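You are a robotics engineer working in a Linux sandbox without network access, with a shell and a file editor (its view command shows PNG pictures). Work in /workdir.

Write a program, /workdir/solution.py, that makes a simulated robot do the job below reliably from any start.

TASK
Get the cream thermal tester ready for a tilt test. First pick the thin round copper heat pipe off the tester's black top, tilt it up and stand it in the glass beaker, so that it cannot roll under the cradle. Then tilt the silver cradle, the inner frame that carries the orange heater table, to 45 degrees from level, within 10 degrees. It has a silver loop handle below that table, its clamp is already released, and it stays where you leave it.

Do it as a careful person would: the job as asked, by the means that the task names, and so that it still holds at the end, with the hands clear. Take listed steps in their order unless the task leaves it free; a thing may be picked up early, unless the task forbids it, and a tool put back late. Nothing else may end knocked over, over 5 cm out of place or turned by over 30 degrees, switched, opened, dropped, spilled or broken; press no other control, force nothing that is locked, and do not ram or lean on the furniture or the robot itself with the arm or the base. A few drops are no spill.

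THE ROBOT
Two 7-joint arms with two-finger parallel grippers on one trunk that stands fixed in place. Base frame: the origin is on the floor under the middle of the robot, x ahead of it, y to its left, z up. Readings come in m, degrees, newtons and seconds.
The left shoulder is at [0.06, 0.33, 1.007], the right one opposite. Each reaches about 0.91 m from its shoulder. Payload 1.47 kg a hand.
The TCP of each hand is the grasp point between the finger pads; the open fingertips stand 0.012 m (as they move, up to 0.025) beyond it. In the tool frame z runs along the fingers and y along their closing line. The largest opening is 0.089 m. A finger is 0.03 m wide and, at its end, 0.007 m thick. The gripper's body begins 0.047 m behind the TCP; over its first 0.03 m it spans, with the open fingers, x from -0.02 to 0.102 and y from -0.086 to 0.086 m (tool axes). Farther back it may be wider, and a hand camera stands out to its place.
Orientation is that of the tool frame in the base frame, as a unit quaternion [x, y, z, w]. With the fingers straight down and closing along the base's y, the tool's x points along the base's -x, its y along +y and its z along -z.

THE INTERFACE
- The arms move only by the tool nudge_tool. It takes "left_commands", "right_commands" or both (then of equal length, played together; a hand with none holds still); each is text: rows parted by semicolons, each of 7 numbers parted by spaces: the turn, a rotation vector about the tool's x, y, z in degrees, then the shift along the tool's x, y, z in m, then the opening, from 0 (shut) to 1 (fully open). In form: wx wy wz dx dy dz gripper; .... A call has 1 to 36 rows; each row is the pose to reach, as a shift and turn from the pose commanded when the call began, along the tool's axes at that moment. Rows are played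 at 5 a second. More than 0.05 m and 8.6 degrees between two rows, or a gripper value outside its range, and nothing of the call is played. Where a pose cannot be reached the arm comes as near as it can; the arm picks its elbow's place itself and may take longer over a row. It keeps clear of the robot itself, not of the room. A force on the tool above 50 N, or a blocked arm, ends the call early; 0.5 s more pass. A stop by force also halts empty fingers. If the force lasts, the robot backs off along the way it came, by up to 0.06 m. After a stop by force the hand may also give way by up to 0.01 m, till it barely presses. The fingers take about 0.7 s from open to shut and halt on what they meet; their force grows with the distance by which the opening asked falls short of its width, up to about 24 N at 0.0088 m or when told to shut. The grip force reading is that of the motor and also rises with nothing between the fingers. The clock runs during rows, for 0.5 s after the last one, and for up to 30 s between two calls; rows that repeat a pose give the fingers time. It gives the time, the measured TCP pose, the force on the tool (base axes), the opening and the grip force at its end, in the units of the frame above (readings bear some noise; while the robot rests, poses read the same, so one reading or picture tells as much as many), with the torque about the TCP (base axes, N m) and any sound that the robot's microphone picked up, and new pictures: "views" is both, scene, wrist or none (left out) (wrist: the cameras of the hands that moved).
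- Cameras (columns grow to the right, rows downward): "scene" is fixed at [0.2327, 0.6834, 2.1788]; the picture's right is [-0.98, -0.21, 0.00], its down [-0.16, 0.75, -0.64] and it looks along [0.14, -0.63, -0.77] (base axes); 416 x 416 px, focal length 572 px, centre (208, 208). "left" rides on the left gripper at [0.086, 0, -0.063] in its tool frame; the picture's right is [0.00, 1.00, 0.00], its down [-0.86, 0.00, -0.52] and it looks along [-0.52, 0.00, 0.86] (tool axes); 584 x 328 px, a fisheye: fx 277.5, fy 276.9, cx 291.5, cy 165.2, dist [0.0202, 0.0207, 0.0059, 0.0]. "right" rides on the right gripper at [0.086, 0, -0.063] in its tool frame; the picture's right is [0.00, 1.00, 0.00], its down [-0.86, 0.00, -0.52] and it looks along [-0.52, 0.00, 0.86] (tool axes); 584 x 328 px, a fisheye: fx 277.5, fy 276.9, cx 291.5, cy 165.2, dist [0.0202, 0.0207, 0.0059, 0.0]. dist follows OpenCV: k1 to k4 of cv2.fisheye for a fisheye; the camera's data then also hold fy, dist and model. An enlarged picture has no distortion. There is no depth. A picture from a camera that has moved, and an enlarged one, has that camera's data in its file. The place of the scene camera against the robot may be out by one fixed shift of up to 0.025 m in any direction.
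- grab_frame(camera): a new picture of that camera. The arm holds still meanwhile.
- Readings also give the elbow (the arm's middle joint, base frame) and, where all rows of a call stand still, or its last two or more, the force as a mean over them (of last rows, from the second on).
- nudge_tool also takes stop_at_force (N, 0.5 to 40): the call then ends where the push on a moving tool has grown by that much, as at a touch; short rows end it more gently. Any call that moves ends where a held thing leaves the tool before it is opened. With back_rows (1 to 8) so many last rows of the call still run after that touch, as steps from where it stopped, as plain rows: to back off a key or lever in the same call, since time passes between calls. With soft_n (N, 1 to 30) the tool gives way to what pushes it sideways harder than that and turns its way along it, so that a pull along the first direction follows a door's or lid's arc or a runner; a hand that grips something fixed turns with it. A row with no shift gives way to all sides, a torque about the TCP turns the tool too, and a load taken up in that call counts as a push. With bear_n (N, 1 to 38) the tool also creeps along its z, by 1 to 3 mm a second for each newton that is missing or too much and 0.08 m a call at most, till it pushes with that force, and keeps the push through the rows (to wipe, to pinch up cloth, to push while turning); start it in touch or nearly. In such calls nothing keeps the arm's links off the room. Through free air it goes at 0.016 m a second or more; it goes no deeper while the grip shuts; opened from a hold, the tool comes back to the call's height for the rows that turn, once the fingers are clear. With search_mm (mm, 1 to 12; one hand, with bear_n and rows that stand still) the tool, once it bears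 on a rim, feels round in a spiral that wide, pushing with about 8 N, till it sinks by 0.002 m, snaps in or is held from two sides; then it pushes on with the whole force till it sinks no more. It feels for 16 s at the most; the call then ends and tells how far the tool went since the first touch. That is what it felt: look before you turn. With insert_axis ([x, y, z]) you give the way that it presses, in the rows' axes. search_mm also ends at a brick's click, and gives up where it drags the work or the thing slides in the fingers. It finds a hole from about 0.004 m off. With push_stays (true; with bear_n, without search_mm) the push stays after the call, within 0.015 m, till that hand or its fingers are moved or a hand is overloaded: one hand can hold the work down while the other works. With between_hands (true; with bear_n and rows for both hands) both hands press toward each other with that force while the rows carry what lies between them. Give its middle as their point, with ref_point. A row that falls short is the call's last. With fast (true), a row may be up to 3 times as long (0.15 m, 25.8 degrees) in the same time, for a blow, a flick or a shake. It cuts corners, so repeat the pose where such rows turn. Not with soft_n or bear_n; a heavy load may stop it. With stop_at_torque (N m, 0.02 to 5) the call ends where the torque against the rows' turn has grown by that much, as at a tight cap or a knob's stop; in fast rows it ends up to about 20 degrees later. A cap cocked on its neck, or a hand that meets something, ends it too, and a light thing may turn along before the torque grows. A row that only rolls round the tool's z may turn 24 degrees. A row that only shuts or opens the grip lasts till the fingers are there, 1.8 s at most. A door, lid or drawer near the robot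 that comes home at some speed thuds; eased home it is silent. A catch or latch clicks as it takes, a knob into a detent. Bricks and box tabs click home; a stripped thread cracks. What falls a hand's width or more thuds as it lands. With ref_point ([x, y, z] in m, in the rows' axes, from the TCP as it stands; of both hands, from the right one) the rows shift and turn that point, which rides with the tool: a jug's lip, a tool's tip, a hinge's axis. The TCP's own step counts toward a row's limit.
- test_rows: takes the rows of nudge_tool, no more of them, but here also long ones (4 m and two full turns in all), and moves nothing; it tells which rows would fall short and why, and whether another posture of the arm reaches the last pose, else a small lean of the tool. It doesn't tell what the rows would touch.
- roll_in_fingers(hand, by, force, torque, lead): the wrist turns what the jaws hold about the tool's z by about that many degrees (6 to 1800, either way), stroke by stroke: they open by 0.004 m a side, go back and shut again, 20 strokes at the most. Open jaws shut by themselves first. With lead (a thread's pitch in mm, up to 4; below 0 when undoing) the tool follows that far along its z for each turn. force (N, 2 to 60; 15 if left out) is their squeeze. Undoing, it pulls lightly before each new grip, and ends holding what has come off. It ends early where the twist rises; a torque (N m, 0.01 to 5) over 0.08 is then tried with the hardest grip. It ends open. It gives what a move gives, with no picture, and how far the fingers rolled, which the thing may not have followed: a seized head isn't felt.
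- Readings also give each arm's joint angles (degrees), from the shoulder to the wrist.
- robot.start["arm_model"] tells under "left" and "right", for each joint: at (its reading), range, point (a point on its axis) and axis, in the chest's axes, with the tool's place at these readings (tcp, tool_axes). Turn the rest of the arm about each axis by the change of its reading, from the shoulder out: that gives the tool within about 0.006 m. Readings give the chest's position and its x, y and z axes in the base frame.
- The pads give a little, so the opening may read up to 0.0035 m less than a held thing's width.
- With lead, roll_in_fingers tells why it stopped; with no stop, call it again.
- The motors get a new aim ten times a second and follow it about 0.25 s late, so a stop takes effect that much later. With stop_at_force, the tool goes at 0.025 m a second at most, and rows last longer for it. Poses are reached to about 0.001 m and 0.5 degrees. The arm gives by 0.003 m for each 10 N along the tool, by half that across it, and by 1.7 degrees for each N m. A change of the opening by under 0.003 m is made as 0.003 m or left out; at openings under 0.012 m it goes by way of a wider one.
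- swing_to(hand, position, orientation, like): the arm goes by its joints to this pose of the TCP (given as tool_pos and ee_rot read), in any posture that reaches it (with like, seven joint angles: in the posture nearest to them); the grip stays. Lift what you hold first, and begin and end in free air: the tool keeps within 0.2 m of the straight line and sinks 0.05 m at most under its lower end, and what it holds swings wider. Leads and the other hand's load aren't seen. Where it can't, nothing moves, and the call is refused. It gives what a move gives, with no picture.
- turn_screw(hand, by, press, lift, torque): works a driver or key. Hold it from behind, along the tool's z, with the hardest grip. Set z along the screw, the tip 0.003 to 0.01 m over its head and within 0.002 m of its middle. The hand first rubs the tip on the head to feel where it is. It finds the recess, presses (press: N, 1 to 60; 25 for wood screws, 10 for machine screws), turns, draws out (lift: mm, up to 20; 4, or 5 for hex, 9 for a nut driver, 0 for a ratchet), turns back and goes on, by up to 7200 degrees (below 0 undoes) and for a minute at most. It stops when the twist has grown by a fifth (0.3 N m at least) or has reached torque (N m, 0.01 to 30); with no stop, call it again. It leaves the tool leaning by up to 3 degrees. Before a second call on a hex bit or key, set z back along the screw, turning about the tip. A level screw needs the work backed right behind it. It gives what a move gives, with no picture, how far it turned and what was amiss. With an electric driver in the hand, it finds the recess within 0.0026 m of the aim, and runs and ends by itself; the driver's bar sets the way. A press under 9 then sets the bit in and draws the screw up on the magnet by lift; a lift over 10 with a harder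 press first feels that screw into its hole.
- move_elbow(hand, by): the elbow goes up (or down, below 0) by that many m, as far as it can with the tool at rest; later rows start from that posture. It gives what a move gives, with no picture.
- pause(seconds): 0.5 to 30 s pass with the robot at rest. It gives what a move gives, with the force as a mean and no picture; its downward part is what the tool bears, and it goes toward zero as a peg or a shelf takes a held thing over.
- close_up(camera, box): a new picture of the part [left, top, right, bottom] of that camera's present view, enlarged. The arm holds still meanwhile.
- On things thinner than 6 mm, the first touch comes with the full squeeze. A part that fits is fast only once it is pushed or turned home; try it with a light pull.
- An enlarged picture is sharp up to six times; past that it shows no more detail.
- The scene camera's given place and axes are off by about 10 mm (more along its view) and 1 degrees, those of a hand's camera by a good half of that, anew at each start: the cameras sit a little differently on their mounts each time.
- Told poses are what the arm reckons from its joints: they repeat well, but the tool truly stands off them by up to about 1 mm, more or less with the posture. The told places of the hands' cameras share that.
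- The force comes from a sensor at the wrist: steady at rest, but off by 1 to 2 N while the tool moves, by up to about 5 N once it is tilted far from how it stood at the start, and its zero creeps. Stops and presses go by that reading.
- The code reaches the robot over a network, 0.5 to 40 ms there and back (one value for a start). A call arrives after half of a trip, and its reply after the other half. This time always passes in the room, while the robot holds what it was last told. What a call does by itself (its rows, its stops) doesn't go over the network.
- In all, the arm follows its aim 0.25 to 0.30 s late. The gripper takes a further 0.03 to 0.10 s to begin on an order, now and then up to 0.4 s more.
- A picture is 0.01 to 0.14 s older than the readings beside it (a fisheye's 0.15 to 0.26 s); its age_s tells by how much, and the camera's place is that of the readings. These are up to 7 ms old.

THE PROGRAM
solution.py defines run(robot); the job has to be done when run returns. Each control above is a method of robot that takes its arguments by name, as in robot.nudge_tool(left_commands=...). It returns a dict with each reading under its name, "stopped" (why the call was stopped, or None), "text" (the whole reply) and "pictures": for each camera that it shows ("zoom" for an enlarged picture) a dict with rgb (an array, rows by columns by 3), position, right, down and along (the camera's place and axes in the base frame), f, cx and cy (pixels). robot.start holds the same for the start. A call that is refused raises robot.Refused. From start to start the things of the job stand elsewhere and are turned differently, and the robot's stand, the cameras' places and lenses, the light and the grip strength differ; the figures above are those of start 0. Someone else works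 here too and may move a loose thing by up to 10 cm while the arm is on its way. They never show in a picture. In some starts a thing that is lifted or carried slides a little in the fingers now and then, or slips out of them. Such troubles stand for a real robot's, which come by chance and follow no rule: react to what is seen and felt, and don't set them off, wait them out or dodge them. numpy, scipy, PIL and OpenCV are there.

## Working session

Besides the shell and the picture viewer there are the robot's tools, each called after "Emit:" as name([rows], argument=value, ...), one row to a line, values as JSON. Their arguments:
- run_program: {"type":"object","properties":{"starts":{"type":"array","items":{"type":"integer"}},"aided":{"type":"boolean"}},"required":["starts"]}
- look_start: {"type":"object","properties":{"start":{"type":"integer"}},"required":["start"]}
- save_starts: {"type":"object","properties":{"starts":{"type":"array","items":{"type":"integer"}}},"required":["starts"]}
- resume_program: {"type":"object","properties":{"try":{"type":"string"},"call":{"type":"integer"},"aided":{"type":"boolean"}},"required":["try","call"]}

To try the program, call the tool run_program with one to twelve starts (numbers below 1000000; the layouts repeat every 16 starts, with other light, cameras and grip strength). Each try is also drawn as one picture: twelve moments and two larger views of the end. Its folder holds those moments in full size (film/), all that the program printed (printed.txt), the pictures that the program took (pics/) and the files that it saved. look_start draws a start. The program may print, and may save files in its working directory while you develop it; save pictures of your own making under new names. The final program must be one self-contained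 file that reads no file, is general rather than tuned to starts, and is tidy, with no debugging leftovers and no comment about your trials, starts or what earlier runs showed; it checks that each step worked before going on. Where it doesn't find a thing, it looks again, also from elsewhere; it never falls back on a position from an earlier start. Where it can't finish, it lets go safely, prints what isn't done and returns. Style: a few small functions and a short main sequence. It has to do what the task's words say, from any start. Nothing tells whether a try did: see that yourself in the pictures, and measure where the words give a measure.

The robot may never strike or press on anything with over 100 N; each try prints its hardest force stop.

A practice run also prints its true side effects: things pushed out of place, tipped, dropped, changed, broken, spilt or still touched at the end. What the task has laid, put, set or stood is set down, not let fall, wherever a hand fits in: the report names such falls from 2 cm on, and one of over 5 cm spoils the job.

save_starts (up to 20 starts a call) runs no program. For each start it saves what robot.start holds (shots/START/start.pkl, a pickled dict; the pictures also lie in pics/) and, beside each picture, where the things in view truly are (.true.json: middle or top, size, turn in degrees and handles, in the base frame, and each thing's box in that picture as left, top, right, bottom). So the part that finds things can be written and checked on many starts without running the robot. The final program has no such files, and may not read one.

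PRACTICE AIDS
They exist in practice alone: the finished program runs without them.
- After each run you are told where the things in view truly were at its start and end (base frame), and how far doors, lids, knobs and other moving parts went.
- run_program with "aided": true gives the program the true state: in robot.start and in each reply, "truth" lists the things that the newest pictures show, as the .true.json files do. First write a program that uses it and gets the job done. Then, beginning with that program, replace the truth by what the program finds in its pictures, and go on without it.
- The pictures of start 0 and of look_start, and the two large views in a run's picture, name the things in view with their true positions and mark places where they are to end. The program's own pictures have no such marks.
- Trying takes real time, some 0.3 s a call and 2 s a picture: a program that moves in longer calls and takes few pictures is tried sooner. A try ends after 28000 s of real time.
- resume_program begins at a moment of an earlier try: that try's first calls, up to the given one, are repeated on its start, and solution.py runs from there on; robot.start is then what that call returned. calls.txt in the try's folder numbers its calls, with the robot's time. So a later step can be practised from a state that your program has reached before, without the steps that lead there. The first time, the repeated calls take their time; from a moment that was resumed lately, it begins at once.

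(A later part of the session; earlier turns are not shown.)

View /workdir/runs/035_start194/film.png

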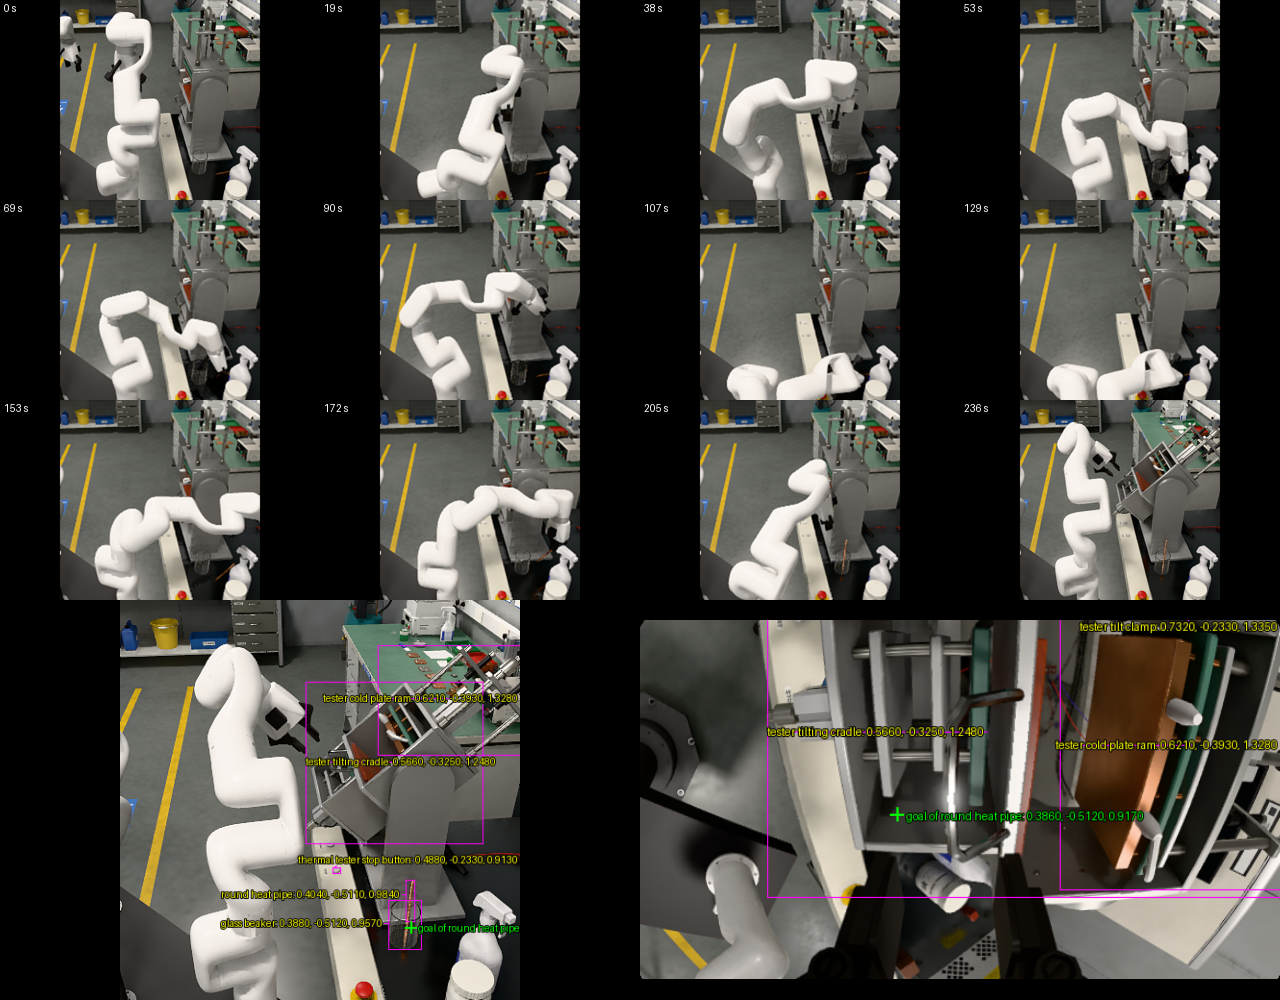

